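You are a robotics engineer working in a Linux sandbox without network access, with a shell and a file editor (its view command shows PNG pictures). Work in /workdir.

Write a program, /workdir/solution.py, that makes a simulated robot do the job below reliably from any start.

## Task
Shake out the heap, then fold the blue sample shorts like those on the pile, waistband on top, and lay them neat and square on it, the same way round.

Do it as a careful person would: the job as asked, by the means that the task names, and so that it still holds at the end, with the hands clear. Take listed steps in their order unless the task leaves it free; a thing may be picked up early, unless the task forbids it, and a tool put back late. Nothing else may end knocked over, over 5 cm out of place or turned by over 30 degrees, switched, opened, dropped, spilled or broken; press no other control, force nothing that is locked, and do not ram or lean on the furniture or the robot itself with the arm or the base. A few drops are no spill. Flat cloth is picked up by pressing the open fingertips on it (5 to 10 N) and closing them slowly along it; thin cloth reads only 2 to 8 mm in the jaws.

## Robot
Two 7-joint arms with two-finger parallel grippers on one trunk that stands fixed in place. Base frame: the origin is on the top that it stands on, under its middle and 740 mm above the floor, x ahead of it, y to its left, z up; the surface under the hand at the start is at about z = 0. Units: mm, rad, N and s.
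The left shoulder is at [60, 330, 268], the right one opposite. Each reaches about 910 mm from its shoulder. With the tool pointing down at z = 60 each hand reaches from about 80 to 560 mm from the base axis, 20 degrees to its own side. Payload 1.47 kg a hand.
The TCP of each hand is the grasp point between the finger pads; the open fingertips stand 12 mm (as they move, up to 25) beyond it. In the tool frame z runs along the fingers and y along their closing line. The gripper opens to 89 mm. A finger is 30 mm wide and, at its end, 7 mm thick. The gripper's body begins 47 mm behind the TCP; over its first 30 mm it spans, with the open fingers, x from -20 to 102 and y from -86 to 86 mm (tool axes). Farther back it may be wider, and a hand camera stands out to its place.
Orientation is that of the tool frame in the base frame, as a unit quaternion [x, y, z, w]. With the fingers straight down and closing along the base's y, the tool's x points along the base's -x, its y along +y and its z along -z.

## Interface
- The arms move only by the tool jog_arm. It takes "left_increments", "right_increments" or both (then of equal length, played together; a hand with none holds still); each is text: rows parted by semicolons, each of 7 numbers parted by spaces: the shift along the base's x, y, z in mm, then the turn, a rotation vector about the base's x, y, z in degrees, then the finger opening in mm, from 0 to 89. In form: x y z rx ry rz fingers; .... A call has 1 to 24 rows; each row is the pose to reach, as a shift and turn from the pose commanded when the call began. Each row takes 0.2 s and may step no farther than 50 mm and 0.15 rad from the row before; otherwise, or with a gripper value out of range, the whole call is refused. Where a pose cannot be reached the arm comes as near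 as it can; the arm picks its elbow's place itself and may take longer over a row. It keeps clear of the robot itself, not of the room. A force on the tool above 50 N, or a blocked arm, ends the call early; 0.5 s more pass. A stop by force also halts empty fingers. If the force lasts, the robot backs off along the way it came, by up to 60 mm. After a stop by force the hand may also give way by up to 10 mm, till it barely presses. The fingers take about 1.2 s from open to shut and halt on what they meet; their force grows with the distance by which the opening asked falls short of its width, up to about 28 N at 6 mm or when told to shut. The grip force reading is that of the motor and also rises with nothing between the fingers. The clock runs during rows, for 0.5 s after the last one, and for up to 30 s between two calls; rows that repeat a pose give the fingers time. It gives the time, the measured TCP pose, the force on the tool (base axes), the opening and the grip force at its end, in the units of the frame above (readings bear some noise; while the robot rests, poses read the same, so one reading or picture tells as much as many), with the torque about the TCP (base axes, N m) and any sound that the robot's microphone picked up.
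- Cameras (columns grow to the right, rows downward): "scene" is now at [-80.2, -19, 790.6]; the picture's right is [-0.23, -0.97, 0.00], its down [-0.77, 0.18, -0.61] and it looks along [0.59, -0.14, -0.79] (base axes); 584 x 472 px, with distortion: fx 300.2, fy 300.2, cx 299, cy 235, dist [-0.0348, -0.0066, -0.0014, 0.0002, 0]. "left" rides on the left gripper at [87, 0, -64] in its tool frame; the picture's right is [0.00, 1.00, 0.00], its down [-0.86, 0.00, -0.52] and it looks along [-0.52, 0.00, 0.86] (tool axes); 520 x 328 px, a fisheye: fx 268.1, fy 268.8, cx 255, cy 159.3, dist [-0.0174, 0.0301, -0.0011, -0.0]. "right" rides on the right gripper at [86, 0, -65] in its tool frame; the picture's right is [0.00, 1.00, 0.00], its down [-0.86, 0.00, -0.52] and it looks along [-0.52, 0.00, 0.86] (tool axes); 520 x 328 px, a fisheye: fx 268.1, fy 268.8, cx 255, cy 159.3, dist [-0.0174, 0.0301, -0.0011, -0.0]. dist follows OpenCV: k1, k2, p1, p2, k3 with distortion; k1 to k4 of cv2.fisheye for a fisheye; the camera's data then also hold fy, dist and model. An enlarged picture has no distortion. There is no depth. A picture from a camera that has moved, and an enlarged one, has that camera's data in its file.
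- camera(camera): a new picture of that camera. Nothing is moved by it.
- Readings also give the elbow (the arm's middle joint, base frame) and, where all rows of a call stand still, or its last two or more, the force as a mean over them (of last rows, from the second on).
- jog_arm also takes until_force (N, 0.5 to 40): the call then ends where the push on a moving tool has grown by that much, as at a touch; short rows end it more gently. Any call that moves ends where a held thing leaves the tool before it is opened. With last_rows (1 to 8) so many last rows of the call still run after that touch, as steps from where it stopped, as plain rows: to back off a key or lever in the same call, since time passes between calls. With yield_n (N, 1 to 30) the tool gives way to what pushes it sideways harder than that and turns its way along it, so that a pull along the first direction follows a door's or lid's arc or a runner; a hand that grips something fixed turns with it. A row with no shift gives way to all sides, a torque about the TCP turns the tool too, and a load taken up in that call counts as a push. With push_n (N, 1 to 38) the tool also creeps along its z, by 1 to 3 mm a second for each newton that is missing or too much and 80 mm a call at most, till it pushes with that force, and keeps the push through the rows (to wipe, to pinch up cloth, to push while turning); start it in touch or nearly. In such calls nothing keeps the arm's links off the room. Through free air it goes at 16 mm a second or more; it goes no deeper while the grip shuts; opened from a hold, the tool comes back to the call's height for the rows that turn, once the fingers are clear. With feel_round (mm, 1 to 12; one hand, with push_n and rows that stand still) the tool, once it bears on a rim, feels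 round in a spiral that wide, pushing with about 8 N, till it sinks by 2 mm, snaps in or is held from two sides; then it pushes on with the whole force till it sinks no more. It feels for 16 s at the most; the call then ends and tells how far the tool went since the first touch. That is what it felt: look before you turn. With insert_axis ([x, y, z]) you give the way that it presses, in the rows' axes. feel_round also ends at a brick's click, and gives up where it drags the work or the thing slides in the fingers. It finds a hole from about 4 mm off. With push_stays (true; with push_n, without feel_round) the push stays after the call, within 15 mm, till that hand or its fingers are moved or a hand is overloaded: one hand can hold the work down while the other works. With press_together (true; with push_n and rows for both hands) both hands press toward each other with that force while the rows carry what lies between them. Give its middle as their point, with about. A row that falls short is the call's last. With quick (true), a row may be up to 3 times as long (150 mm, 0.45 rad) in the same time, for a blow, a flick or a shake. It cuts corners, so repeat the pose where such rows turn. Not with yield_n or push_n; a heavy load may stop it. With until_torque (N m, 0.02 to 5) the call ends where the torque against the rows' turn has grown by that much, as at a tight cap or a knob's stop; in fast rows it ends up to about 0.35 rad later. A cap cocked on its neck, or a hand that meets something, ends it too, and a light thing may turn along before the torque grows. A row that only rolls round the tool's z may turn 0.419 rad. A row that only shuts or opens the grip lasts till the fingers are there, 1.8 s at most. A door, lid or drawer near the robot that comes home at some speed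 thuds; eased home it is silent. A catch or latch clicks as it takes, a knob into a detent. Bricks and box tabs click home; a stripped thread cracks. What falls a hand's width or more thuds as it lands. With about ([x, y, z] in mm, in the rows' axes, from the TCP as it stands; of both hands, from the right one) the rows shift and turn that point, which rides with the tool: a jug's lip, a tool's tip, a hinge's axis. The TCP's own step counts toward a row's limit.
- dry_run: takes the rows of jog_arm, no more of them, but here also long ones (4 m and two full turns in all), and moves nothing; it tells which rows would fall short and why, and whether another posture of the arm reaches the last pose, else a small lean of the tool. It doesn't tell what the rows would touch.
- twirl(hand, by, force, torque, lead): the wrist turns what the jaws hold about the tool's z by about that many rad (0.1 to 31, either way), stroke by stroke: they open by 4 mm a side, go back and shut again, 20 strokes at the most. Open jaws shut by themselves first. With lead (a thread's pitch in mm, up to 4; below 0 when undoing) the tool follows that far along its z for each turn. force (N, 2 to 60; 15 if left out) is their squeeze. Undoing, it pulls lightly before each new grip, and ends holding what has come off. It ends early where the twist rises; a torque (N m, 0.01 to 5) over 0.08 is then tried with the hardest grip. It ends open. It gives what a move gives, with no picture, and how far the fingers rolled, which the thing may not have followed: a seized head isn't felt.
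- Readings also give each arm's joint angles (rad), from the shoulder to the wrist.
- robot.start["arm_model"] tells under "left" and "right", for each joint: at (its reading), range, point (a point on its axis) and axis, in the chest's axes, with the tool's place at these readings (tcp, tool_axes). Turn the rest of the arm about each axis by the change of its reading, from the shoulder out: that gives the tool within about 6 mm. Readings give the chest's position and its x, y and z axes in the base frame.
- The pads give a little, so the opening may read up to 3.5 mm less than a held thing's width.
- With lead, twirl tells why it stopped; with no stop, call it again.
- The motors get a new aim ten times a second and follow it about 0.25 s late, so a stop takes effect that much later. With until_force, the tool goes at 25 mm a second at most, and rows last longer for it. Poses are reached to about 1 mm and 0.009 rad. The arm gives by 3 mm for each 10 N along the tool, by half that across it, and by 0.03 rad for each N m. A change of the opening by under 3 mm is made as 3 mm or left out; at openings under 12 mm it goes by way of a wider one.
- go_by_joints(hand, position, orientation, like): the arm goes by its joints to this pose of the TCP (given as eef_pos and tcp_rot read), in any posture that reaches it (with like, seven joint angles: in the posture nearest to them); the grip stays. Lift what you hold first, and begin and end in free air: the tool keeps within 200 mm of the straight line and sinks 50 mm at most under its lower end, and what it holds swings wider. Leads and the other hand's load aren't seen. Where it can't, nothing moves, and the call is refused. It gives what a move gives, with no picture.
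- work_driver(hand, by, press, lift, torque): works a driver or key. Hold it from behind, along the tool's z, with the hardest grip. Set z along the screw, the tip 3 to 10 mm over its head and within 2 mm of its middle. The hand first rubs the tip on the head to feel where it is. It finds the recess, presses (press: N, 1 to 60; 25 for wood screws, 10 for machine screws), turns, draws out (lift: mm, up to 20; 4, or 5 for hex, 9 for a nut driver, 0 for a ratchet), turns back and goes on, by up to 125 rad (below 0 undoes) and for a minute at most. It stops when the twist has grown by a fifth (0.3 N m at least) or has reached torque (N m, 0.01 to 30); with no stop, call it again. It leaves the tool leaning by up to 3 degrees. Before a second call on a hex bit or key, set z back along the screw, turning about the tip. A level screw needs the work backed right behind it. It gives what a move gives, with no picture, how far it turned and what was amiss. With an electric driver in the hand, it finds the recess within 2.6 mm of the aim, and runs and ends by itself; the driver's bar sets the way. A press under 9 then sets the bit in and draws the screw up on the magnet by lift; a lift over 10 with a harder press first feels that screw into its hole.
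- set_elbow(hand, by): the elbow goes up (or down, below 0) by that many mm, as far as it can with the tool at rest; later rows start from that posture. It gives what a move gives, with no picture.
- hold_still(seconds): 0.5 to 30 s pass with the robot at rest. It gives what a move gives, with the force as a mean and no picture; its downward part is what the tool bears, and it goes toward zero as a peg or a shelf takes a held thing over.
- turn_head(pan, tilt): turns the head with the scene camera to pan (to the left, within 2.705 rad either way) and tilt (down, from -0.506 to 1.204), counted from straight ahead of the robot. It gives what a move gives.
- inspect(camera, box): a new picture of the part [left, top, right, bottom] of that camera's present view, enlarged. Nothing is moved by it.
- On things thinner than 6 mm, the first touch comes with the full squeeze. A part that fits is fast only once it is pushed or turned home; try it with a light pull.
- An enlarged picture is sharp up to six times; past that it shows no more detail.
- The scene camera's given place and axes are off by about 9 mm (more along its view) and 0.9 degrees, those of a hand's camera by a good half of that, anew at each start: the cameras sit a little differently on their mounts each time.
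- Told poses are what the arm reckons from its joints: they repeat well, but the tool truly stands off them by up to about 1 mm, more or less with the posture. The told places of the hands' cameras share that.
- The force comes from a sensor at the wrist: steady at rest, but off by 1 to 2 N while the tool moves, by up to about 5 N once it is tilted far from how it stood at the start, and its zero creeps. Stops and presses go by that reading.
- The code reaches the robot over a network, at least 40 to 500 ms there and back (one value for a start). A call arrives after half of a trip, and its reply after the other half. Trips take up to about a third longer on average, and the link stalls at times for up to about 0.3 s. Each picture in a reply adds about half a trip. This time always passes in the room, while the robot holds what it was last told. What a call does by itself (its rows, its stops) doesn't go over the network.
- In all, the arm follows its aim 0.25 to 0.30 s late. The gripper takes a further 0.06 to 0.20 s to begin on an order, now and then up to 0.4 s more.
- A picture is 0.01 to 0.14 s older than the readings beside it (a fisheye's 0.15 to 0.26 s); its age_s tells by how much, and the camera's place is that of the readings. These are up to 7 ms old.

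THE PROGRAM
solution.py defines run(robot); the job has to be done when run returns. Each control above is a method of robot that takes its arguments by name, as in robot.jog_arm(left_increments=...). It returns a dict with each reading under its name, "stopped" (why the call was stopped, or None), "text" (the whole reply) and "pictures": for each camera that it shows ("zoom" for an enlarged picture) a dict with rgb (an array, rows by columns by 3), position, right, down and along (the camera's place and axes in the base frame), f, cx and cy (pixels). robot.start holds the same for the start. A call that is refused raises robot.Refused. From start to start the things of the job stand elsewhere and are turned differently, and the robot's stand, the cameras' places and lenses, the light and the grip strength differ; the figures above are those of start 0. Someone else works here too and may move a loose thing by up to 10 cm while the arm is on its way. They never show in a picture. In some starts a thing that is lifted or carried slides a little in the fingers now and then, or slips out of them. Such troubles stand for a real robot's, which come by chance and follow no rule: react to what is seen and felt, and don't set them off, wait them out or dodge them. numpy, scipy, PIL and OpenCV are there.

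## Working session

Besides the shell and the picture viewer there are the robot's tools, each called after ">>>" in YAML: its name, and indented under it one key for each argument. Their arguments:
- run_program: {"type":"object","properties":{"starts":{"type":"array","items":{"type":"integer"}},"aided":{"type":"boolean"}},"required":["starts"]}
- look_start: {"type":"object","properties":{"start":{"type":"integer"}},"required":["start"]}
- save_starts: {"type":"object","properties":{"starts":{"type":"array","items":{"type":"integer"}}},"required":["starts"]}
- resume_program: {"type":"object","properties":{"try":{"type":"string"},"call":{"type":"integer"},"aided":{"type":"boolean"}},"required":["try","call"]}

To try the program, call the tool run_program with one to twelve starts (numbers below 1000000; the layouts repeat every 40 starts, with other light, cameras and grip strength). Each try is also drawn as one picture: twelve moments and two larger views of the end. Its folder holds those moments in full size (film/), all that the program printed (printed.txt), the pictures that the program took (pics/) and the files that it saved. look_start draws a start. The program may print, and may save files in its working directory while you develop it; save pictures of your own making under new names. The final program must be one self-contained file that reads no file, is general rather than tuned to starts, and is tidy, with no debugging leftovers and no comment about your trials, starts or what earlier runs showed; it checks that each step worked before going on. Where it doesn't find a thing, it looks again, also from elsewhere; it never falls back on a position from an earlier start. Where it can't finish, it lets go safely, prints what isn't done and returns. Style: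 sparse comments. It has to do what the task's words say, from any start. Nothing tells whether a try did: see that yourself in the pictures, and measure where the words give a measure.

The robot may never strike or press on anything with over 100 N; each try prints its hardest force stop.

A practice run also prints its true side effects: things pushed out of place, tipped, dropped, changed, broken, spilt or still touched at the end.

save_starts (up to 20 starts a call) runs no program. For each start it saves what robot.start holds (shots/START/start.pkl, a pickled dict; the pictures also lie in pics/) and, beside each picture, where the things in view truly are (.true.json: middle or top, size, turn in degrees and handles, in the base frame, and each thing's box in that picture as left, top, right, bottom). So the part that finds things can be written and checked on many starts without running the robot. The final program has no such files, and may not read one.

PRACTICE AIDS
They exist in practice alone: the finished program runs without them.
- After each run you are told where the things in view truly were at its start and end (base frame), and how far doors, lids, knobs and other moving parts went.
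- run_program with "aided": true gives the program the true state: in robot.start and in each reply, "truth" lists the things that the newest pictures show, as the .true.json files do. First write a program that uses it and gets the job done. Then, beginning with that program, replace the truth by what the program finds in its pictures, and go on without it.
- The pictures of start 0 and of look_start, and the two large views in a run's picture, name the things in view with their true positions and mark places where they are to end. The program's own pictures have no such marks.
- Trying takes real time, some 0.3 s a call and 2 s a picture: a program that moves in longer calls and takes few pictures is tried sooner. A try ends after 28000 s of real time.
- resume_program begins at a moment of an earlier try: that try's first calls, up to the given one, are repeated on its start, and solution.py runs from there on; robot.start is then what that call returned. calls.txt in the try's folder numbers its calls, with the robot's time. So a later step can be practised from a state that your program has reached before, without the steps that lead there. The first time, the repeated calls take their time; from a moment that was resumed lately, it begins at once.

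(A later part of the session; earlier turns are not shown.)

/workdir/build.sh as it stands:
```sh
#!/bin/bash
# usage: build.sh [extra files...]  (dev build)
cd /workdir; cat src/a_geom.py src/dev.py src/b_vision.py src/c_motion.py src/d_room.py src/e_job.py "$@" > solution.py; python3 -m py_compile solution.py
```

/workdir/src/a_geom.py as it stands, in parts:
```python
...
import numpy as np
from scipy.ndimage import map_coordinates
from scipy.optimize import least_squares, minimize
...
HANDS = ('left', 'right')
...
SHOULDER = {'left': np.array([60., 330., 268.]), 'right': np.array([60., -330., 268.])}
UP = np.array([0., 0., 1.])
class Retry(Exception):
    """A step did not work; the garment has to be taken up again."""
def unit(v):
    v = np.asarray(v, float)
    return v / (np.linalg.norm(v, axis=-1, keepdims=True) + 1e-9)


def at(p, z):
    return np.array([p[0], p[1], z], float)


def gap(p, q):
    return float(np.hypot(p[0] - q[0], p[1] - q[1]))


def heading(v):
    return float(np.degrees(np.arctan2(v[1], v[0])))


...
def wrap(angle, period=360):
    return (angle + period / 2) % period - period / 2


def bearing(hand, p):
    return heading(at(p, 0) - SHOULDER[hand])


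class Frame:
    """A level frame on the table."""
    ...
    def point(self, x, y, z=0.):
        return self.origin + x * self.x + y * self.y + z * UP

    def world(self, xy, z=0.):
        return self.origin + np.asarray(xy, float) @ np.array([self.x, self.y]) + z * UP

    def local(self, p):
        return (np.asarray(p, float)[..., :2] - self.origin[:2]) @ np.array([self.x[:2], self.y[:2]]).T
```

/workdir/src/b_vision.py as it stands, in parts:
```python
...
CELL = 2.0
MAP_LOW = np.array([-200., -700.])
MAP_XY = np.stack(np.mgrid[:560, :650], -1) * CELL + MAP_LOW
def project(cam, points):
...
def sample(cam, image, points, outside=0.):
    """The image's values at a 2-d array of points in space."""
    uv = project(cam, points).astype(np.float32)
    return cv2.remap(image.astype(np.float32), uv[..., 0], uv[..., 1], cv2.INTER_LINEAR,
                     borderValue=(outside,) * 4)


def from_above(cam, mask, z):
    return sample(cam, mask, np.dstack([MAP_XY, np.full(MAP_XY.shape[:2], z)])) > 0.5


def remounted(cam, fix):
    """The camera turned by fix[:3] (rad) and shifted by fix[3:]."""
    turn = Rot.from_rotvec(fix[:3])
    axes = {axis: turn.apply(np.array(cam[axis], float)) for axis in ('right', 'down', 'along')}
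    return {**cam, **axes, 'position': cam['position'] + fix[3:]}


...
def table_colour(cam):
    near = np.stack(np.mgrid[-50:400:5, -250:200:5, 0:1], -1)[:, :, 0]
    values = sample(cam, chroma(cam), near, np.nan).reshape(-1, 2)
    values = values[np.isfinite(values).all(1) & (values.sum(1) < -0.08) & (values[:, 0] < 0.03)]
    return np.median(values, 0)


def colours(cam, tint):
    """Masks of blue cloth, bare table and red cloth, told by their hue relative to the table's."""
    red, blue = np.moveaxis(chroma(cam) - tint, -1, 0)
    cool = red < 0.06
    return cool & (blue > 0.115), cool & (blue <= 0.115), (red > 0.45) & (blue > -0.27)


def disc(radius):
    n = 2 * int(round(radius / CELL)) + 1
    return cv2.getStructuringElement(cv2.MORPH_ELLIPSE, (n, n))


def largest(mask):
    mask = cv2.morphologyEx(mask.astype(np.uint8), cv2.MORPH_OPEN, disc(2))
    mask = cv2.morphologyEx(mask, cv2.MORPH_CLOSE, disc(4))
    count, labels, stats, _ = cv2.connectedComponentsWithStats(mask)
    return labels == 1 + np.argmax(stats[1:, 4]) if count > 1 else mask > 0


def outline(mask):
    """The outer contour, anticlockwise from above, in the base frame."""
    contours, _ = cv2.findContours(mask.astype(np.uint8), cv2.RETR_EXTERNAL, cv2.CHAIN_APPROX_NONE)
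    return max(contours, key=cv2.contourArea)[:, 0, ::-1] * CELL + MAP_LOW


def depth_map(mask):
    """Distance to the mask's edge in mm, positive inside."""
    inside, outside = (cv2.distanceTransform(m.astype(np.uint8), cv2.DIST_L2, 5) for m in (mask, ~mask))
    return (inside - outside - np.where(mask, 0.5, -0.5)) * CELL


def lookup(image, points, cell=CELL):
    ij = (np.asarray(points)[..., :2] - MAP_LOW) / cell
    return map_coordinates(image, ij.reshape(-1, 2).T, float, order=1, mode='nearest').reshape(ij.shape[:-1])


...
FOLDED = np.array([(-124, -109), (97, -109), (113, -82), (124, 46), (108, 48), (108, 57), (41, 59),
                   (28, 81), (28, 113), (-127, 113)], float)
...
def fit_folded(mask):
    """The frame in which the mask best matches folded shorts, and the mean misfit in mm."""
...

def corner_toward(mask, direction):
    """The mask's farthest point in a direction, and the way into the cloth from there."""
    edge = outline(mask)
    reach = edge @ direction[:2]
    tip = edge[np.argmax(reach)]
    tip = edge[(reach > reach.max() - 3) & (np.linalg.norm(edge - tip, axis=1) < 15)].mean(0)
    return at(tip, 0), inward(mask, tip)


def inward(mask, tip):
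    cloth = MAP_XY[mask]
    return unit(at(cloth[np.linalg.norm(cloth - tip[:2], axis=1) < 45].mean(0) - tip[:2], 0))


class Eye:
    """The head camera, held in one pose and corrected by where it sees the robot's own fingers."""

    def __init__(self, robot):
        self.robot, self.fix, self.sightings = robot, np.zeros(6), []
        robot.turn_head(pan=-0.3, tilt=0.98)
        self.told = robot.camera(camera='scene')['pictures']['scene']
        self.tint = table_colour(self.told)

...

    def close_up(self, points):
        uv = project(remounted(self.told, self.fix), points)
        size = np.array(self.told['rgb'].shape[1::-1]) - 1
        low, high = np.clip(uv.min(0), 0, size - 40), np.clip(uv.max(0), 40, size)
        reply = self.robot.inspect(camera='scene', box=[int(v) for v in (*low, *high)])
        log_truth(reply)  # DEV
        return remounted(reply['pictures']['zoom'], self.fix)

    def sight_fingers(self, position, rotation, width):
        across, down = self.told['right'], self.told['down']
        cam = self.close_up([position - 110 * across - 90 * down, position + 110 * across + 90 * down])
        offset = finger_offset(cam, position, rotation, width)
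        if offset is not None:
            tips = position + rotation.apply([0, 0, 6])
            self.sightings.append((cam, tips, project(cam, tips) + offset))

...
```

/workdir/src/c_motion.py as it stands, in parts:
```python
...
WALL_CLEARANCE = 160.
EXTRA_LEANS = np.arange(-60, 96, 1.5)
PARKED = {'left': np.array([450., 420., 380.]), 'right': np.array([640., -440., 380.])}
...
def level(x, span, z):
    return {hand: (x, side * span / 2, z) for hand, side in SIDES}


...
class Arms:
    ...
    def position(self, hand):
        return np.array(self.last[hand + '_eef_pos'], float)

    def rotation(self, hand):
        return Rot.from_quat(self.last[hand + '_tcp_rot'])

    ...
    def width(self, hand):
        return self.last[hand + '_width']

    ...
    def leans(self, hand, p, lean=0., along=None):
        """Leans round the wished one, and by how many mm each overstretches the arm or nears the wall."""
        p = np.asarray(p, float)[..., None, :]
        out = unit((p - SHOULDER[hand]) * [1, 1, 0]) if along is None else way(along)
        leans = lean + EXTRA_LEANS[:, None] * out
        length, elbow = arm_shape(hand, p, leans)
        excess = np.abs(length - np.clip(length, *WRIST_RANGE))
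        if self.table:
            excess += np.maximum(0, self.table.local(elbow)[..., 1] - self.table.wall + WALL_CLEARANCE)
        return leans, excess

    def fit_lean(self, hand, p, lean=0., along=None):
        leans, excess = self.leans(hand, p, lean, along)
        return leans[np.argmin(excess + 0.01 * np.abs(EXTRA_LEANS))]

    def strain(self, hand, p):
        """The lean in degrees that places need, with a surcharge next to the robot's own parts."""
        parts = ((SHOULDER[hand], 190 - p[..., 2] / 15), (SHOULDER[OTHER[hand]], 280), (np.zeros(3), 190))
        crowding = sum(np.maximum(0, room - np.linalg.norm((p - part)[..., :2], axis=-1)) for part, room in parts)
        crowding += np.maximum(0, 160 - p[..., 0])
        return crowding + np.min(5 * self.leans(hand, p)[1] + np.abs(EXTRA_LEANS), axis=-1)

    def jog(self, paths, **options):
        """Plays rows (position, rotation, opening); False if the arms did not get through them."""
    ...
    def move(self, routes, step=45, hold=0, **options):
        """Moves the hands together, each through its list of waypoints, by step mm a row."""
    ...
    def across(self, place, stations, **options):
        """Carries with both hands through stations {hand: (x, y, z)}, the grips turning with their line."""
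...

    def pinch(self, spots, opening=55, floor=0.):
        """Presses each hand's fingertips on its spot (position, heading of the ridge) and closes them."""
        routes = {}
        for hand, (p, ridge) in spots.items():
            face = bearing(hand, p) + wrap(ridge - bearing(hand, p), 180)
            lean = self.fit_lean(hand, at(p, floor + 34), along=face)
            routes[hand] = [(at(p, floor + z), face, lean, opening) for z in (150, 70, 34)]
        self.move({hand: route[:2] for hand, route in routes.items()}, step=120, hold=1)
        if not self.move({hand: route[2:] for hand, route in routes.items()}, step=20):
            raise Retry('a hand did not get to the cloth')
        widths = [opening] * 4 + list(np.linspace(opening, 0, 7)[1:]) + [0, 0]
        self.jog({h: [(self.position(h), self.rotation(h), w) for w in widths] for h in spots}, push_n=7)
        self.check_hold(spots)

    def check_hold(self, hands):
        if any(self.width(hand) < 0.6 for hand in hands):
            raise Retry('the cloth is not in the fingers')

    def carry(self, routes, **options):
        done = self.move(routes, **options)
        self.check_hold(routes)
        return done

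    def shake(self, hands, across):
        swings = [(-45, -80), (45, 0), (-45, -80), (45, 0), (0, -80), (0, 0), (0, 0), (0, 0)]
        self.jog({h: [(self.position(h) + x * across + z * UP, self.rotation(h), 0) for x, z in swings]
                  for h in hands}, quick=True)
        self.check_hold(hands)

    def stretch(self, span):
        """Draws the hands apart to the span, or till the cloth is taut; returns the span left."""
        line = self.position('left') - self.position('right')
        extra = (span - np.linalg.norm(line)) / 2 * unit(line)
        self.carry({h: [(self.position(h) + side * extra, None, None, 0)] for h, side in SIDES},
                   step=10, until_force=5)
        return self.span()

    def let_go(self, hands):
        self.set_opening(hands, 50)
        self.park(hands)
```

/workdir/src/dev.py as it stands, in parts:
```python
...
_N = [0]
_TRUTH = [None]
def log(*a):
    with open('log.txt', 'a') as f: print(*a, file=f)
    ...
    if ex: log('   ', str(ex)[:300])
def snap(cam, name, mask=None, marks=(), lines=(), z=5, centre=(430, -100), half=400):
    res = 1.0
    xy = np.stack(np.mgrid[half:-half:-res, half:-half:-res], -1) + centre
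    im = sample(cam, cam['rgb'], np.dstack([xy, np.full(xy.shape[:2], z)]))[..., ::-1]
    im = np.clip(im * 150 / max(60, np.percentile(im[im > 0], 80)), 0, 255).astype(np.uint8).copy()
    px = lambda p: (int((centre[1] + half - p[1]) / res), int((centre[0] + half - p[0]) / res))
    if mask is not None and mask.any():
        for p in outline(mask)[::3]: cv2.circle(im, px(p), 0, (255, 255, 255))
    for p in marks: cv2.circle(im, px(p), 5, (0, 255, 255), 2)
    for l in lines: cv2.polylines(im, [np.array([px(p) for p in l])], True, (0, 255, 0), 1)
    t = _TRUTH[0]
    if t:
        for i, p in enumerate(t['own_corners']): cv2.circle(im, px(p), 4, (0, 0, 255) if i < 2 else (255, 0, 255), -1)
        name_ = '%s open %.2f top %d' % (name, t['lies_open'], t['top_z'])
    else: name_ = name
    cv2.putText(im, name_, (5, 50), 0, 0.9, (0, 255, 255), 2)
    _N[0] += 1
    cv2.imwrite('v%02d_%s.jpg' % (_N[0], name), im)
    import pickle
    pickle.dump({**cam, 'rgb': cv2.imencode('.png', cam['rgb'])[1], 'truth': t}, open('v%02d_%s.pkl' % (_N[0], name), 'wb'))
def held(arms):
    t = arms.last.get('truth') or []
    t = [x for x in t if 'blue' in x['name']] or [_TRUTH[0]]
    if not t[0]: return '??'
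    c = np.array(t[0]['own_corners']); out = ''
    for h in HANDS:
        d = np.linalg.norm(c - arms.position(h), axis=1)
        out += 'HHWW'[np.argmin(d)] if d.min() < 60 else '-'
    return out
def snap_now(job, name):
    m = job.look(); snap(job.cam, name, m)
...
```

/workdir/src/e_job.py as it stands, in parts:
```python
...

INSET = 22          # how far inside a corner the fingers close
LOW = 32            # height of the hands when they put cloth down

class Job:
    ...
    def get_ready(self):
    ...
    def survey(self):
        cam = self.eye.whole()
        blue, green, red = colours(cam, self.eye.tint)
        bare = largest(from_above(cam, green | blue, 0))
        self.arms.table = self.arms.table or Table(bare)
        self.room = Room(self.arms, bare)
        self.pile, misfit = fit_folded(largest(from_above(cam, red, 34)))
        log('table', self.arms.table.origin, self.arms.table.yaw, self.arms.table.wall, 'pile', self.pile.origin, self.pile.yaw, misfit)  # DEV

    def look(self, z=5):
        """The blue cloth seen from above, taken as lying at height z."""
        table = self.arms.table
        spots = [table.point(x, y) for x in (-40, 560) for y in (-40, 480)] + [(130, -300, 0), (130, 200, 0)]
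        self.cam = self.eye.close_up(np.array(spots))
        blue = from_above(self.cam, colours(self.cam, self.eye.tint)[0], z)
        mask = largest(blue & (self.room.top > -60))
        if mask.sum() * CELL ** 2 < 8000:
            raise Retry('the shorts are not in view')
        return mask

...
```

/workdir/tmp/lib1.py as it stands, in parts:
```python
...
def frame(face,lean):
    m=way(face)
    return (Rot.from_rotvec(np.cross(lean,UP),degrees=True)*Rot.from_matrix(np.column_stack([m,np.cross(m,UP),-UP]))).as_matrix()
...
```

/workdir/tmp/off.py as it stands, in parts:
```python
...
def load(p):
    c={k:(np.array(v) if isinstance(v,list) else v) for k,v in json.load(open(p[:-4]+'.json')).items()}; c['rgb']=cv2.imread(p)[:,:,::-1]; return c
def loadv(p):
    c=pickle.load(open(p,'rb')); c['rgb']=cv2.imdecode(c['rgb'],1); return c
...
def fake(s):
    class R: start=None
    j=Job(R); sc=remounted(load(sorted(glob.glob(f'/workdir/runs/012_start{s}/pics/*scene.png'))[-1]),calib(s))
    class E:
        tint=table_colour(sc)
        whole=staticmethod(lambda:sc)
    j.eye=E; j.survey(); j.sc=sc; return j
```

View /workdir/tmp/a.jpg

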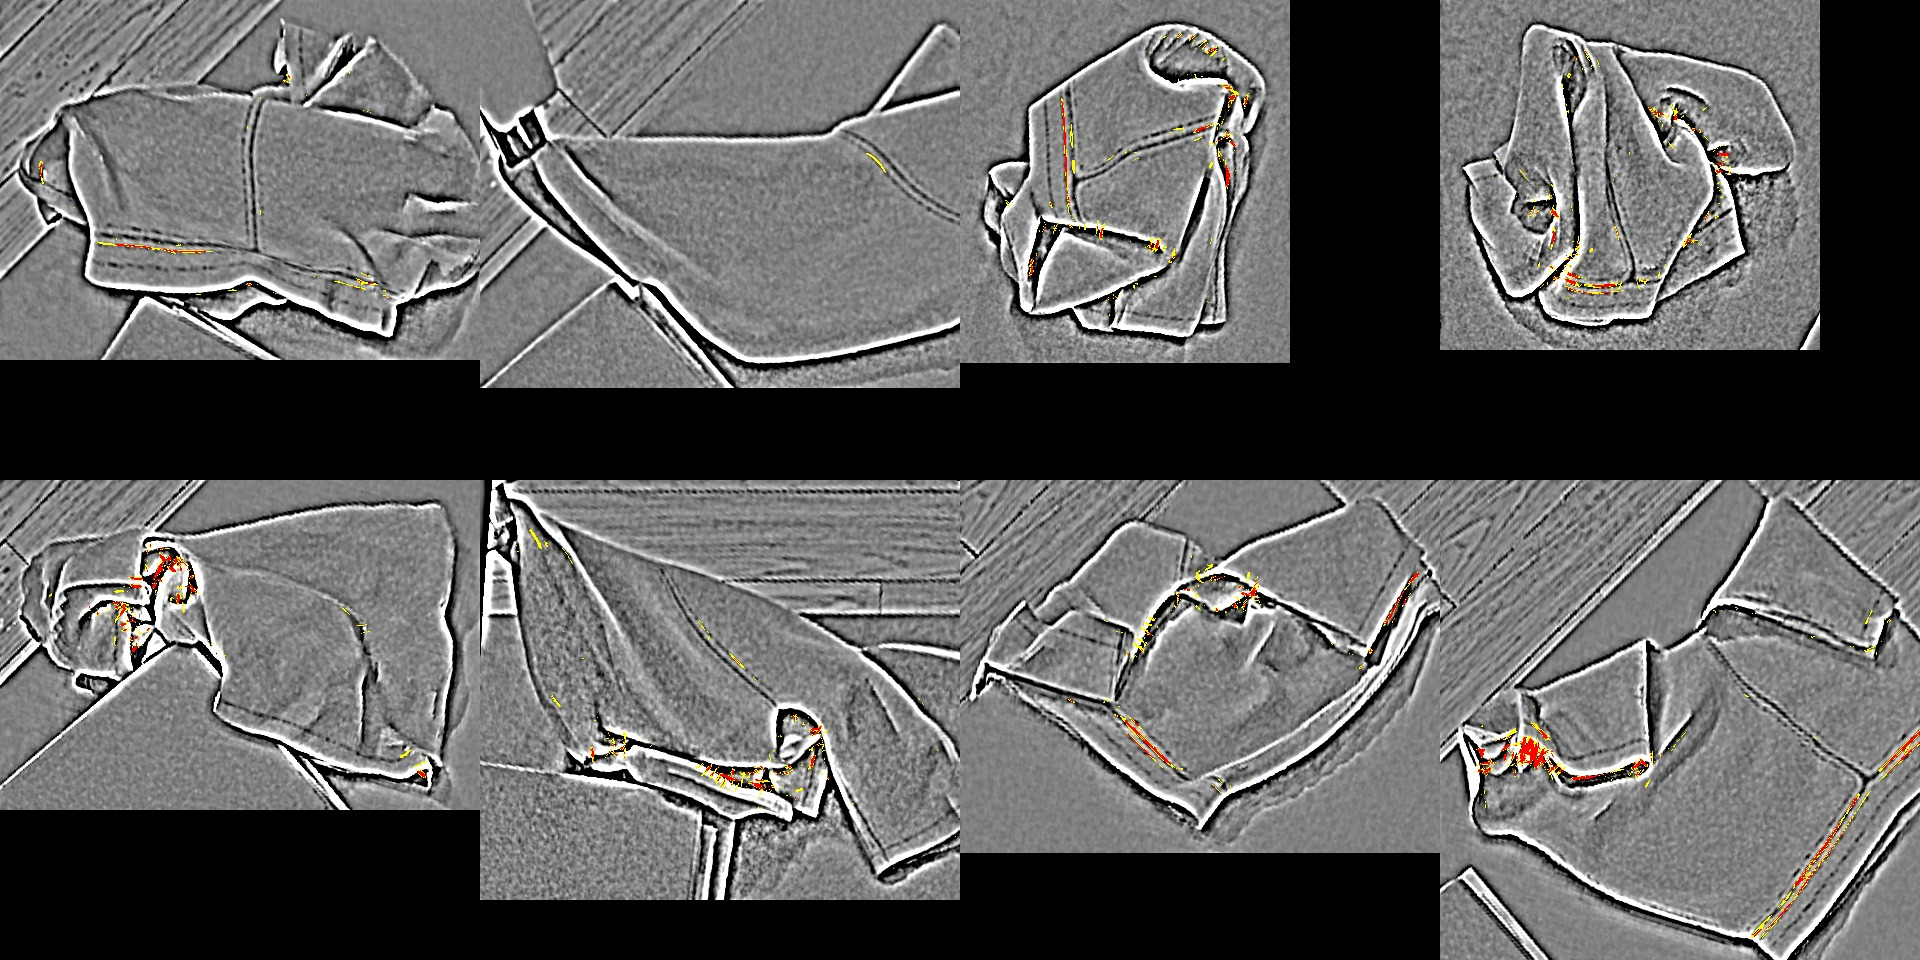

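```bash
cd /workdir; grep -B8 -A6 "leant on something, up to 42" runs/014_start5/log.txt | cut -c1-200; grep -B5 "hand on the other arm" runs/014_start22/log.txt | cut -c1-200; for s in 0 1 5 25 39; do grep "^r " runs/014_start$s/log.txt | grep -o "el-[0-9]*" | sort -t- -k2 -n | head -4 | tr '\n' ' '; echo; done
```

```text
l t135.7 [545. 142. 160.] err [-0.  0. -0.] face -37 [-0. -0.] F [-0.  0.  0.] w 3.1 g 28.2 q 0.5 0.2 -0.2 1.9 0.1 1.0 -0.3 el-593 824s
r t135.7 [ 369. -292.  160.] err [-1. -0. -3.] face 82 [-29. -31.] F [ 0. -1. -0.] w 3.7 g 7.5 q 0.1 0.1 0.2 2.2 -0.3 1.5 -0.9 el-160 824s
l t138.0 [470. 110. 530.] err [-0. -0.  0.] face 6 [ 7. -3.] F [-0.  0. -0.] w 3.1 g 27.7 q 0.6 0.1 -0.1 1.1 0.0 1.9 0.6 el-573 835s
r t138.0 [ 630. -330.  530.] err [-0. -1.  1.] face 124 [22. -1.] F [ 1.  1. -1.] w 3.1 g 7.3 q -0.1 0.2 0.2 1.0 -0.1 1.5 -2.1 el-161 835s
l t140.5 [454. 153. 530.] err [ 1. -0. -0.] face 5 [ 7. -4.] F [ 0. -1. -0.] w 3.1 g 27.7 q 0.6 -0.1 -0.1 1.2 0.0 1.8 0.5 el-569 845s
r t140.5 [ 646. -374.  531.] err [-0.  1. -0.] face 124 [25. -1.] F [ 0.  2. -1.] w 3.1 g 6.6 q -0.2 0.2 0.1 1.1 -0.0 1.4 -2.2 el-155 845s
l t142.2 [456. 149. 530.] err [-0.  2. -1.] face 5 [ 5. -3.] F [ 1. -1. -0.] w 3.1 g 27.7 q 0.6 -0.0 -0.1 1.2 0.0 1.9 0.5 el-571 852s
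r t142.2 [ 644. -369.  530.] err [ 4.  3. -2.] face 125 [55. -2.] F [1. 2. 0.] w 3.1 g 7.5 q -0.2 -0.2 0.1 1.9 0.1 0.5 -2.3 el-88 852s
    ['the right forearm leant on something, up to 42 N', 'stopped in row 6 (right hand): the arm was blocked (forearm on something outside); the commanded pose is now the measured one']
l t143.1 [456. 151. 529.] err [-1. -2. -3.] face 5 [ 5. -3.] F [ 0. -2. -3.] w 3.1 g 28.7 q 0.5 -0.0 -0.1 1.2 0.0 1.9 0.5 el-570 856s
r t143.1 [ 648. -366.  528.] err [-0.  4. -3.] face 125 [55. -2.] F [ 1.  2. -1.] w 3.1 g 7.6 q -0.2 -0.2 0.1 1.9 0.1 0.5 -2.3 el-88 856s
    ['the right forearm leant on something, up to 35 N', 'stopped in row 1 (right hand): the arm was blocked (forearm on something outside); the commanded pose is now the measured one']
   truth open 0.2 top 523.0 corners [[440, 146, 509], [664, -369, 519], [605, -194, 188], [543, -2, 181]] neck [558.0, -132.0, 189.0]
hang span 545.7876876588551 length 362.0 lowest [ 23. 357.] area 99580 HH
arrange 5 (1, [{'left': (-50, np.float64(249.97076690635063), 400), 'right': (-50, np.float64(-295.81692075250453), np.float64(400.0))}, {'left': (80, np.float64(249.97076690635063), 290), 'right': (8
l t44.4 [ 355. -185.  600.] err [-2.  1. -5.] face -60 [ 20. -34.] F [ 0. -0. -2.] w 5.9 g 17.4 q 0.4 0.1 0.7 1.2 -0.1 1.2 0.1 el-310 210s
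l t46.8 [ 353. -184.  595.] err [-0.  0.  1.] face -60 [ 20. -34.] F [ 0.  0. -2.] w 5.9 g 16.8 q 0.4 0.1 0.7 1.2 -0.1 1.2 0.1 el-309 240s
l t49.9 [500.  97. 150.] err [ 0. -0.  0.] face -60 [ 0. -0.] F [-0. -1. -0.] w 5.9 g 17.3 q 0.0 0.2 0.5 2.1 -0.1 0.9 -0.5 el-363 270s
   truth open 0.2 top 164.0 corners [[478, -28, 2], [521, 82, 1], [491, 147, 2], [391, 51, 46]] neck [427.0, 119.0, 44.0]
r t52.4 [408. -17.  70.] err [ 14. -24.  91.] face 68 [0. 0.] F [0. 0. 0.] w 54.8 g 0.1 q 0.3 0.1 0.4 2.2 -0.0 0.9 -0.5 el-317 293s
    ['stopped in row 7 (right hand): the force on the tool passed its limit at 50 N (the readings are from after the stop) (hand on the other arm); the commanded pose is now the measured one']
el-158 el-160 el-160 el-160 
el-149 el-149 el-152 el-152 
el-88 el-88 el-88 el-154 
el-159 el-159 el-159 el-159 
el-161 el-161 el-161 el-161 
```

```bash
cd /workdir; python3 - <<'EOF'
p='src/c_motion.py'; s=open(p).read()
s=s.replace("EXTRA_LEANS = np.arange(-60, 96, 1.5)","EXTRA_LEANS = np.arange(-60, 61, 1.5)")
s=s.replace("""            excess += np.maximum(0, self.table.local(elbow)[..., 1] - self.table.wall + WALL_CLEARANCE)
        return leans, excess""","""            excess += np.maximum(0, self.table.local(elbow)[..., 1] - self.table.wall + WALL_CLEARANCE) / 2
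        return leans, excess + np.maximum(0, np.linalg.norm(leans, axis=-1) - 55) * 10""")
s=s.replace("np.argmin(excess + 0.01 * np.abs(EXTRA_LEANS))","np.argmin(excess + 0.2 * np.abs(EXTRA_LEANS))")
s=s.replace("return crowding + np.min(5 * self.leans","return crowding + np.min(6 * self.leans")
a=s.index("    def pinch"); b=s.index("    def check_hold")
s=s[:a]+'''    def pinch(self, spots, opening=44):
        """Presses each hand's fingertips on its spot (position, heading of the ridge) and closes them."""
        routes = {}
        for hand, (p, ridge) in spots.items():
            face = bearing(hand, p) + wrap(ridge - bearing(hand, p), 180)
            lean = self.fit_lean(hand, p + 30 * UP, along=face)
            routes[hand] = [(p + z * UP, face, lean, opening) for z in (150, 70, 30)]
        self.move({hand: route[:2] for hand, route in routes.items()}, step=100, hold=1)
        if not self.move({hand: route[2:] for hand, route in routes.items()}, step=20):
            raise Retry('a hand did not get to the cloth')
        widths = [opening] * 4 + list(np.linspace(opening, 0, 7)[1:]) + [0, 0]
        self.jog({h: [(self.position(h), self.rotation(h), w) for w in widths] for h in spots}, push_n=7)
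        self.check_hold(spots)

'''+s[b:]
open(p,'w').write(s)

p='src/b_vision.py'; s=open(p).read()
a=s.index("def corner_toward"); b=s.index("class Eye")
s=s[:a]+'''class Shape:
    """The blue cloth as it lies on a surface, given as the point in space for each map cell."""

    def __init__(self, eye, surface, allowed):
        cam = self.cam = eye.close_up(surface[::10, ::10][allowed[::10, ::10]])
        self.mask = largest((sample(cam, colours(cam, eye.tint)[0], surface) > 0.5) & allowed)
        self.area = self.mask.sum() * CELL ** 2
        if self.area < 8000:
            raise Retry('the shorts are not in view')
        self.edge = outline(self.mask)
        self.cells = MAP_XY[self.mask]
        round_ = disc(36).astype(np.float32)
        offsets = np.indices(round_.shape) - len(round_) // 2
        fill, *pull = (lookup(cv2.filter2D(self.mask.astype(np.float32), -1, (k / round_.sum()).astype(np.float32)),
                              self.edge) for k in (round_, *(round_ * offsets)))
        self.fill, self.inward = fill, unit(np.column_stack(pull))
        self.corners = np.nonzero((fill == minimum_filter1d(fill, 31, mode='wrap')) & (fill < 0.43))[0]
        self.surface = surface
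        self.tiles = eye.tiles(surface[self.mask][::20])
        self.band = true_band(self)  # DEV

    def waistband(self):
        """Places on the outline of the two ends of the longest stretch of waistband, or None."""
        band = minimum_filter1d(maximum_filter1d(self.band, 25, mode='wrap'), 25, mode='wrap')
        count = len(band)
        starts = np.nonzero(band & ~np.roll(band, 1))[0]
        if not len(starts):
            return None
        first, last = max(((s, s + np.argmin(np.roll(band, -s)) - 1) for s in starts), key=lambda run: run[1] - run[0])
        ends = []
        for end in (first, last):
            near = [c for c in self.corners if abs(wrap(c - end, count)) < 22]
            ends.append(min(near, key=lambda c: self.fill[c]) if near else end % count)
        return ends

    def pairs(self, avoid):
        """Pairs of places on the outline and how little each promises as a hold that opens the cloth."""
        spots = np.union1d(self.corners, np.arange(0, len(self.edge), 12))
        first, second = (spots[k].ravel() for k in np.indices((len(spots),) * 2))
        a, b = self.edge[first], self.edge[second]
        length = np.linalg.norm(b - a, axis=1)
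        normal = unit(b - a) @ [[0, 1], [-1, 0]]
        side = self.cells[::40] @ normal.T - (a * normal).sum(1)
        flap = np.minimum((side > 10).mean(0), (side < -10).mean(0))
        cost = (np.maximum(0, 400 - length) / 4 + np.maximum(0, 190 - length) * 10 + 150 * flap
                + 250 * (np.maximum(self.fill[first], 0.29) + np.maximum(self.fill[second], 0.29) - 0.58))
        if avoid is not None:
            near = [np.linalg.norm(p[:, None] - avoid, axis=-1).min(1) < 80 for p in (a, b)]
            cost += 100 * (near[0] & near[1])
        ends = self.waistband()
        if ends and gap(*self.edge[ends]) > 170:
            first, second = np.append(first, ends), np.append(second, ends[::-1])
            cost = np.append(cost, [-gap(*self.edge[ends]) / 2] * 2)
        return np.column_stack([first, second]), cost


'''+s[b:]
s=s.replace("    def sight_fingers",'''    def tiles(self, points, zoom=4.5):
        """Close-ups that between them show the points."""
        cam = remounted(self.told, self.fix)
        uv = project(cam, points)
        low, size = uv.min(0), np.ptp(uv, axis=0)
        counts = np.ceil(size * zoom / cam['rgb'].shape[1::-1])
        tile = np.minimum((uv - low) / size * counts, counts - 1).astype(int)
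        return [self.close_up(points[(tile == t).all(1)], 5) for t in np.unique(tile, axis=0)]

    def sight_fingers''')
s=s.replace("def close_up(self, points):","def close_up(self, points, margin=0):")
s=s.replace("low, high = np.clip(uv.min(0), 0, size - 40), np.clip(uv.max(0), 40, size)","low = np.clip(uv.min(0) - margin, 0, size - 40)\n        high = np.clip(uv.max(0) + margin, low + 40, size)")
open(p,'w').write(s)
p='src/a_geom.py'; s=open(p).read()
s=s.replace("from scipy.ndimage import map_coordinates","from scipy.ndimage import map_coordinates, maximum_filter1d, minimum_filter1d")
open(p,'w').write(s)
EOF
cat > src/d_room.py <<'EOF'


# ---------------------------------------------------------------- choosing places

PILE_TOP = 38.


def arm_gap(left, right):
    """The least distance, seen from above, between the two forearms with the hands at these places."""
    arms = [p[..., None, :] + np.array([0, 70, 140, 210])[:, None] * unit(SHOULDER[hand][:2] - p)[..., None, :]
            for hand, p in zip(HANDS, (left, right))]
    return np.linalg.norm(arms[0][..., None, :] - arms[1][..., None, :, :], axis=-1).min((-1, -2))


class Room:
    """Where on the table there is space, and how hard each hand has to lean to get there."""
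    STEP = 40

    def __init__(self, arms, bare, pile):
        self.arms, self.efforts = arms, {}
        xy = arms.table.local(MAP_XY)
        top = (xy > 0).all(-1) & (xy[..., 1] < arms.table.wall)
        self.top = depth_map(top)
        self.bare = depth_map(top & bare)
        self.pile = depth_map(polygon_mask(pile.world(FOLDED)))
        self.even = np.maximum(self.bare, self.pile - 10)
        self.ground = PILE_TOP * np.clip(1 + self.pile / 45, 0, 1)

    def effort(self, hand, z, points):
        z = 50 * round(z / 50)
        if (hand, z) not in self.efforts:
            stride = int(self.STEP / CELL)
            grid = MAP_XY[::stride, ::stride]
            self.efforts[hand, z] = self.arms.strain(hand, np.dstack([grid, np.full(grid.shape[:2], z)]))
        return lookup(self.efforts[hand, z], points, self.STEP)

    def pinch_cost(self, hand, points, margin=30):
        return (np.maximum(0, margin - lookup(self.even, points)) ** 2 / 15 + 15 * (lookup(self.pile, points) > 0)
                + self.effort(hand, 0, points) ** 2 / 15)

    def pair_cost(self, left, right, margin=30):
        return (self.pinch_cost('left', left, margin) + self.pinch_cost('right', right, margin)
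                + np.maximum(0, 200 - arm_gap(left, right)) ** 2 / 10)

    def cost(self, origins, yaw, cloth=(), pair=(), holds=(), under=()):
        def spots(xy):
            return origins + Frame((0, 0), yaw).world(xy[:2])[:2]

        total = np.zeros(origins.shape[:-1])
        if len(cloth):
            points = np.array([spots(xy) for xy in cloth])
            total += (60 * np.clip(0.5 - lookup(self.top, points) / 50, 0, 1).mean(0)) ** 2
            total += 60 * (lookup(self.bare, points) < 0).mean(0)
        for xy in under:
            total += np.maximum(0, 200 - lookup(self.bare, spots(xy))) / 5
        if len(pair):
            a, b = map(spots, pair)
            total += np.minimum(self.pair_cost(a, b, 55), self.pair_cost(b, a, 55))
        for station in holds:
            for hand, (*xy, z) in station.items():
                effort = self.effort(hand, z, spots(xy))
                total += effort ** 2 / 100 + np.maximum(0, effort - 40) ** 2 / 3
        return total

    def arrange(self, options):
        """Picks among (tag, yaw, surcharge, needs) the cheapest, and its frame.

        needs lists, in that frame, points of lying cloth, a pair of points to be pinched afterwards,
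        stations {hand: (x, y, z)} that the hands pass through, and points where cloth might drop."""
        origins = np.stack(np.mgrid[130:800:15, -500:130:15], -1).astype(float)
        best = (np.inf,)
        for tag, yaw, surcharge, needs in options:
            total = self.cost(origins, yaw, **needs) + surcharge
            if total.min() < best[0]:
                best = total.min(), tag, Frame(origins.reshape(-1, 2)[np.argmin(total)], yaw)
        log('arrange', round(best[0]), str(best[1])[:3], best[2].origin, best[2].yaw)  # DEV
        return best[1:]
EOF
python3 - <<'EOF'
p='/workdir/src/b_vision.py'; s=open(p).read()
s=s.replace("def depth_map(",'''def polygon_mask(corners):
    image = np.zeros(MAP_XY.shape[:2], np.uint8)
    cv2.fillPoly(image, [np.round((corners[:, :2] - MAP_LOW) / CELL * 8)[:, ::-1].astype(np.int32)], 1, shift=3)
    return image > 0


def depth_map(''')
open(p,'w').write(s)
p='/workdir/src/e_job.py'; s=open(p).read()
s=s.replace("""        self.room = Room(self.arms, bare)
        self.pile, misfit = fit_folded(largest(from_above(cam, red, 34)))
""","""        self.pile, misfit = fit_folded(largest(from_above(cam, red, 34)))
        self.room = Room(self.arms, bare, self.pile)
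""")
s=s.replace("INSET = 22 ","INSET = 16 ").replace("LOW = 32 ","LOW = 30 ")
a=s.index("    def look(")
s=s[:a]+'''    def lying(self):
        near = (self.room.top > -40) & (MAP_XY[..., 0] > 40) & (np.abs(MAP_XY[..., 1] + 80) < 430)
        return Shape(self.eye, np.dstack([MAP_XY, self.room.ground + 5]), near)

    def hanging(self, place):
        """The hanging cloth, mapped with x for the depth under the hands and y along their line."""
        depth, y = MAP_XY[..., :1], MAP_XY[..., 1:]
        surface = place.origin + y * place.y + (self.arms.position('left')[2] - depth) * UP
        return Shape(self.eye, surface, ((depth > 0) & (depth < 560) & (np.abs(y) < 340))[..., 0])

    def on_ground(self, xy, z=0.):
        return at(xy, lookup(self.room.ground, at(xy, 0)) + z)

    def take_up(self, shape, avoid):
        """Pinches the most promising pair of places on the outline."""
        away = unit(shape.edge - self.eye.told['position'][:2])
        inset = INSET + 8 * np.maximum(0, -(shape.inward * away).sum(1))
        spots = shape.edge + inset[:, None] * shape.inward
        pairs, cost = shape.pairs(avoid)
        total = cost + self.room.pair_cost(spots[pairs[:, 0]], spots[pairs[:, 1]])
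        pair = pairs[np.argmin(total)]
        log('take', 'area', shape.area, 'cost', cost[np.argmin(total)], total.min(), 'best', cost.min())  # DEV
        snap_shape(shape, 'lie', spots[pair])  # DEV
        self.arms.pinch({h: (self.on_ground(spots[i]), heading(shape.inward[i])) for h, i in zip(HANDS, pair)})

    def hang(self, z, widest):
        """Lifts the cloth with both hands, draws it taut and shakes it; returns the frame under the hands."""
        arms = self.arms
        span = min(arms.span(), widest)
        needs = dict(under=[(0, 0)], holds=[level(45, span + 100, z), level(-45, span + 100, z - 80)])
        _, place = self.room.arrange([(None, yaw, (yaw / 15) ** 2, needs) for yaw in range(-40, 41, 10)])
        arms.carry({h: [(at(arms.position(h), 160), None, None, 0)] for h in HANDS}, step=80)
        arms.across(place, [level(0, span, z)], step=80, hold=1)
        arms.across(place, [level(0, arms.stretch(widest) - 8, z)])
        arms.shake(HANDS, place.x)
        return place

    def lay(self, shape):
        """Draws the hanging cloth onto the table so that the next hold comes to lie within reach."""
        arms = self.arms
        span, length = arms.span(), min(shape.cells[:, 0].max(), 490)
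        pairs, cost = shape.pairs(np.array([[0, span / 2], [0, -span / 2]]))
        pair = pairs[np.argmin(cost)]
        pair = shape.edge[pair] + INSET * shape.inward[pair]
        snap_shape(shape, 'hang', pair, arms)  # DEV
        cloth = shape.cells[np.random.default_rng(0).choice(len(shape.cells), 60)]
        options = []
        for sign in (1, -1):
            stations = [level(-sign * min(length + 20, 370), span, length + 40), level(0, span, LOW)]
            needs = dict(cloth=cloth * [-sign, 1], pair=pair * [-sign, 1], holds=stations)
            options += [(stations, yaw, (yaw / 15) ** 2, needs) for yaw in range(-60, 61, 10)]
        (start, end), place = self.room.arrange(options)
        end = {h: (x, y, self.on_ground(place.point(x, y), z)[2]) for h, (x, y, z) in end.items()}
        arms.across(place, [start], step=70, hold=2)
        arms.across(place, [end], step=55)
        held = np.array([arms.position(h)[:2] for h in HANDS])
        arms.let_go(HANDS)
        return held


def run(robot):
    job = Job(robot)
    job.get_ready()
    arms = job.arms
    avoid = None
    kinds = ''
    for attempt in range(7):
        try:
            shape = job.lying()
            if kinds == 'WW':
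                snap_shape(shape, 'flat', [])
                return
            job.take_up(shape, avoid)
            place = job.hang(520, 560)
            shape = job.hanging(place)
            kinds = held(arms)
            log('hang', 'span', round(arms.span()), 'area', shape.area, kinds, arms.width('left'), arms.width('right'))
            avoid = job.lay(shape)
        except Retry as e:
            log('RETRY', e)
            arms.let_go(HANDS)
'''
open(p,'w').write(s)
p='/workdir/src/dev.py'; s=open(p).read()
a=s.index("def snap("); b=s.index("def held(")
s=s[:a]+s[b:]
s=s[:s.index("def snap_now")]
s+='''def to_map(shape, p):
    S = shape.surface[::2, ::2]; d = np.linalg.norm(S - np.array(p, float), axis=-1)
    return MAP_XY[::2, ::2].reshape(-1, 2)[np.argmin(d)]
def true_band(shape):
    t = _TRUTH[0]
    if not t: return np.zeros(len(shape.edge), bool)
    a, n, b = (to_map(shape, p) for p in (t['own_corners'][2], t['neck'], t['own_corners'][3]))
    line = np.vstack([np.linspace(a, n, 40), np.linspace(n, b, 40)])
    return np.linalg.norm(shape.edge[:, None] - line, axis=-1).min(1) < 22
def snap_shape(shape, name, marks=(), arms=None, lines=()):
    hang = np.ptp(shape.surface[..., 2]) > 200
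    S = cv2.resize(shape.surface.astype(np.float32), None, fx=2, fy=2)
    im = sample(shape.cam, shape.cam['rgb'], S)[..., ::-1]
    im = np.clip(im * 150 / max(60, np.percentile(im[im > 0], 80)), 0, 255).astype(np.uint8).copy()
    px = lambda p: (int(p[1] - MAP_LOW[1]), int(p[0] - MAP_LOW[0]))
    for p, b in zip(shape.edge, shape.band): cv2.circle(im, px(p), 2 if b else 0, (0, 255, 0) if b else (255, 255, 255), -1)
    for p in marks: cv2.circle(im, px(p), 7, (0, 255, 255), 2)
    for l in lines: cv2.polylines(im, [np.array([px(p) for p in l])], True, (255, 255, 0), 1)
    t = _TRUTH[0]; text = name + ' area %.2f' % (shape.area / 147000)
    if t:
        for i, p in enumerate(t['own_corners']): cv2.circle(im, px(to_map(shape, p)), 5, (0, 0, 255) if i < 2 else (255, 0, 255), -1)
        text += ' x ' + ' '.join('%d' % ((np.array(p) - shape.surface[0, 0]) @ unit(np.cross(shape.surface[0, 0] - shape.surface[9, 0], shape.surface[0, 0] - shape.surface[0, 9]))) for p in t['own_corners']) if hang else ' open %.2f top %d' % (t['lies_open'], t['top_z'])
    im = (im[60:860, 300:1100][:, ::-1] if hang else im[200:1000, 200:1000][::-1, ::-1]).copy()
    cv2.putText(im, text, (5, 75), 0, 1.2, (0, 255, 255), 3)
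    if arms: cv2.putText(im, 'span %d %s w %.1f %.1f' % (arms.span(), held(arms), arms.width('left'), arms.width('right')), (5, 120), 0, 1.2, (0, 255, 255), 3)
    _N[0] += 1
    cv2.imwrite('v%02d_%s.jpg' % (_N[0], name), im)
    import pickle
    enc = lambda c: {**c, 'rgb': cv2.imencode('.png', c['rgb'])[1]}
    pickle.dump({'cam': enc(shape.cam), 'tiles': [enc(c) for c in shape.tiles], 'truth': t, 'surface': shape.surface[::4, ::4].astype(np.float32), 'mask': np.packbits(shape.mask)}, open('v%02d_%s.pkl' % (_N[0], name), 'wb'))
'''
open(p,'w').write(s)
EOF
./build.sh
cat > tmp/t1.py <<'EOF'
exec(open('/workdir/tmp/off.py').read())
os.makedirs('/workdir/tmp/o',exist_ok=True); os.chdir('/workdir/tmp/o'); os.system('rm -f v*')
def mk(j,c):
    j.eye.close_up=lambda *a:c; j.eye.tiles=lambda *a:[c]; j.eye.told=c; _TRUTH[0]=c['truth']
for s,f in ((0,'014_start0/v01_heap'),(22,'014_start22/v01_heap'),(3,'014_start3/v01_heap'),(39,'013_start39/v04_hems')):
    print('==',s); j=fake(s); A=j.arms; c=loadv(f'/workdir/runs/{f}.pkl'); mk(j,c)
    A.pinch=lambda sp:print(sp); t=_time.time(); j.take_up(j.lying(),None); print(_time.time()-t)
    for g in ('014_start25/v07_hang','014_start25/v09_hang','014_start0/v09_hang'):
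        c=loadv(f'/workdir/runs/{g}.pkl'); mk(j,c); tint=j.eye.tint; j.eye.tint=table_colour(load(sorted(glob.glob('/workdir/runs/'+g.split('/')[0]+'/pics/*scene.png'))[-1]))
        A.position=lambda h:np.array([0,0,c['z']]); A.span=lambda:c['span']; A.width=lambda h:0; A.last={}
        A.across=lambda pl,st,**k:print('    ',[[pl.point(*x[h]).astype(int).tolist() for h in HANDS] for x in st[-1:]]); A.let_go=lambda h:None
        t=_time.time(); j.lay(j.hanging(Frame(*c['place']))); print(_time.time()-t); j.eye.tint=tint
EOF
python3 tmp/t1.py | cut -c1-150 | grep -v "^table"; python3 tmp/mo.py 4 400 tmp/o/v0[1-5]*.jpg tmp/o/v09*.jpg tmp/o/v13*.jpg
```

```text
== 0
take area 42992.0 cost 94.36724551004124 95.48699772797166 best 86.87882419087097
{'left': (array([ 388., -115.,    0.]), -66.20344906870143), 'right': (array([ 538., -303.,    0.]), 75.1032105212045)}
0.3296372890472412
arrange 21 [{' [ 310. -290.    0.] 30.0
     [[[496, 127, 394], [764, -337, 394]]]
     [[[175, -57, 30], [444, -522, 30]]]
0.6010546684265137
arrange 13 [{' [ 265. -260.    0.] 20.0
     [[[545, 51, 452], [680, -318, 452]]]
     [[[197, -74, 30], [332, -445, 30]]]
0.5688245296478271
arrange 15 [{' [ 535. -200.    0.] 0.0
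     [[[165, 74, 412], [164, -474, 412]]]
     [[[535, 74, 30], [535, -474, 30]]]
0.5210998058319092
== 22
take area 42972.0 cost 67.2989598108128 67.44125666308466 best 67.2989598108128
{'left': (array([ 436., -110.,    0.]), -146.86054185544077), 'right': (array([ 352., -292.,    0.]), 51.18601930776041)}
0.2946503162384033
arrange 46 [{' [325. 100.   0.] -40.0
     [[[780, 67, 394], [436, -343, 394]]]
     [[[497, 305, 30], [152, -105, 30]]]
0.6151399612426758
arrange 63 [{' [565. -95.   0.] 10.0
     [[[166, 34, 452], [234, -353, 452]]]
     [[[530, 98, 30], [599, -288, 30]]]
0.5768086910247803
arrange 41 [{' [ 550. -155.    0.] 0.0
     [[[180, 119, 412], [179, -429, 412]]]
     [[[550, 119, 30], [550, -429, 30]]]
0.5460751056671143
== 3
take area 38408.0 cost 92.36426329791615 115.9993878366783 best 81.42012239604753
{'left': (array([298., -55.,   0.]), -103.62881015622472), 'right': (array([ 418., -209.,    0.]), 148.01873797534356)}
0.3001377582550049
arrange 80 [{' [325. 115.   0.] -40.0
     [[[780, 82, 394], [436, -328, 394]]]
     [[[497, 320, 30], [152, -90, 30]]]
0.612189769744873
arrange 75 [{' [565. -95.   0.] 10.0
     [[[166, 34, 452], [234, -353, 452]]]
     [[[530, 98, 30], [599, -288, 30]]]
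0.5775167942047119
arrange 31 [{' [ 535. -170.    0.] 0.0
     [[[165, 104, 412], [164, -444, 412]]]
     [[[535, 104, 30], [535, -444, 30]]]
0.5315003395080566
== 39
take area 84764.0 cost 52.859583643394316 52.859583643394316 best -131.13733259449805
{'left': (array([529.,  32.,   0.]), -37.83899175479297), 'right': (array([ 428., -196.,    0.]), 8.137995174641373)}
0.3065223693847656
arrange 26 [{' [ 295. -290.    0.] 30.0
     [[[481, 127, 394], [749, -337, 394]]]
     [[[160, -57, 30], [429, -522, 30]]]
0.6164307594299316
arrange 17 [{' [ 580. -170.    0.] 0.0
     [[[210, 26, 452], [210, -366, 452]]]
     [[[580, 26, 30], [580, -366, 30]]]
0.5698971748352051
arrange 23 [{' [ 550. -275.    0.] -10.0
     [[[233, 60, 412], [137, -481, 412]]]
     [[[597, -4, 30], [502, -545, 30]]]
0.5393767356872559
```

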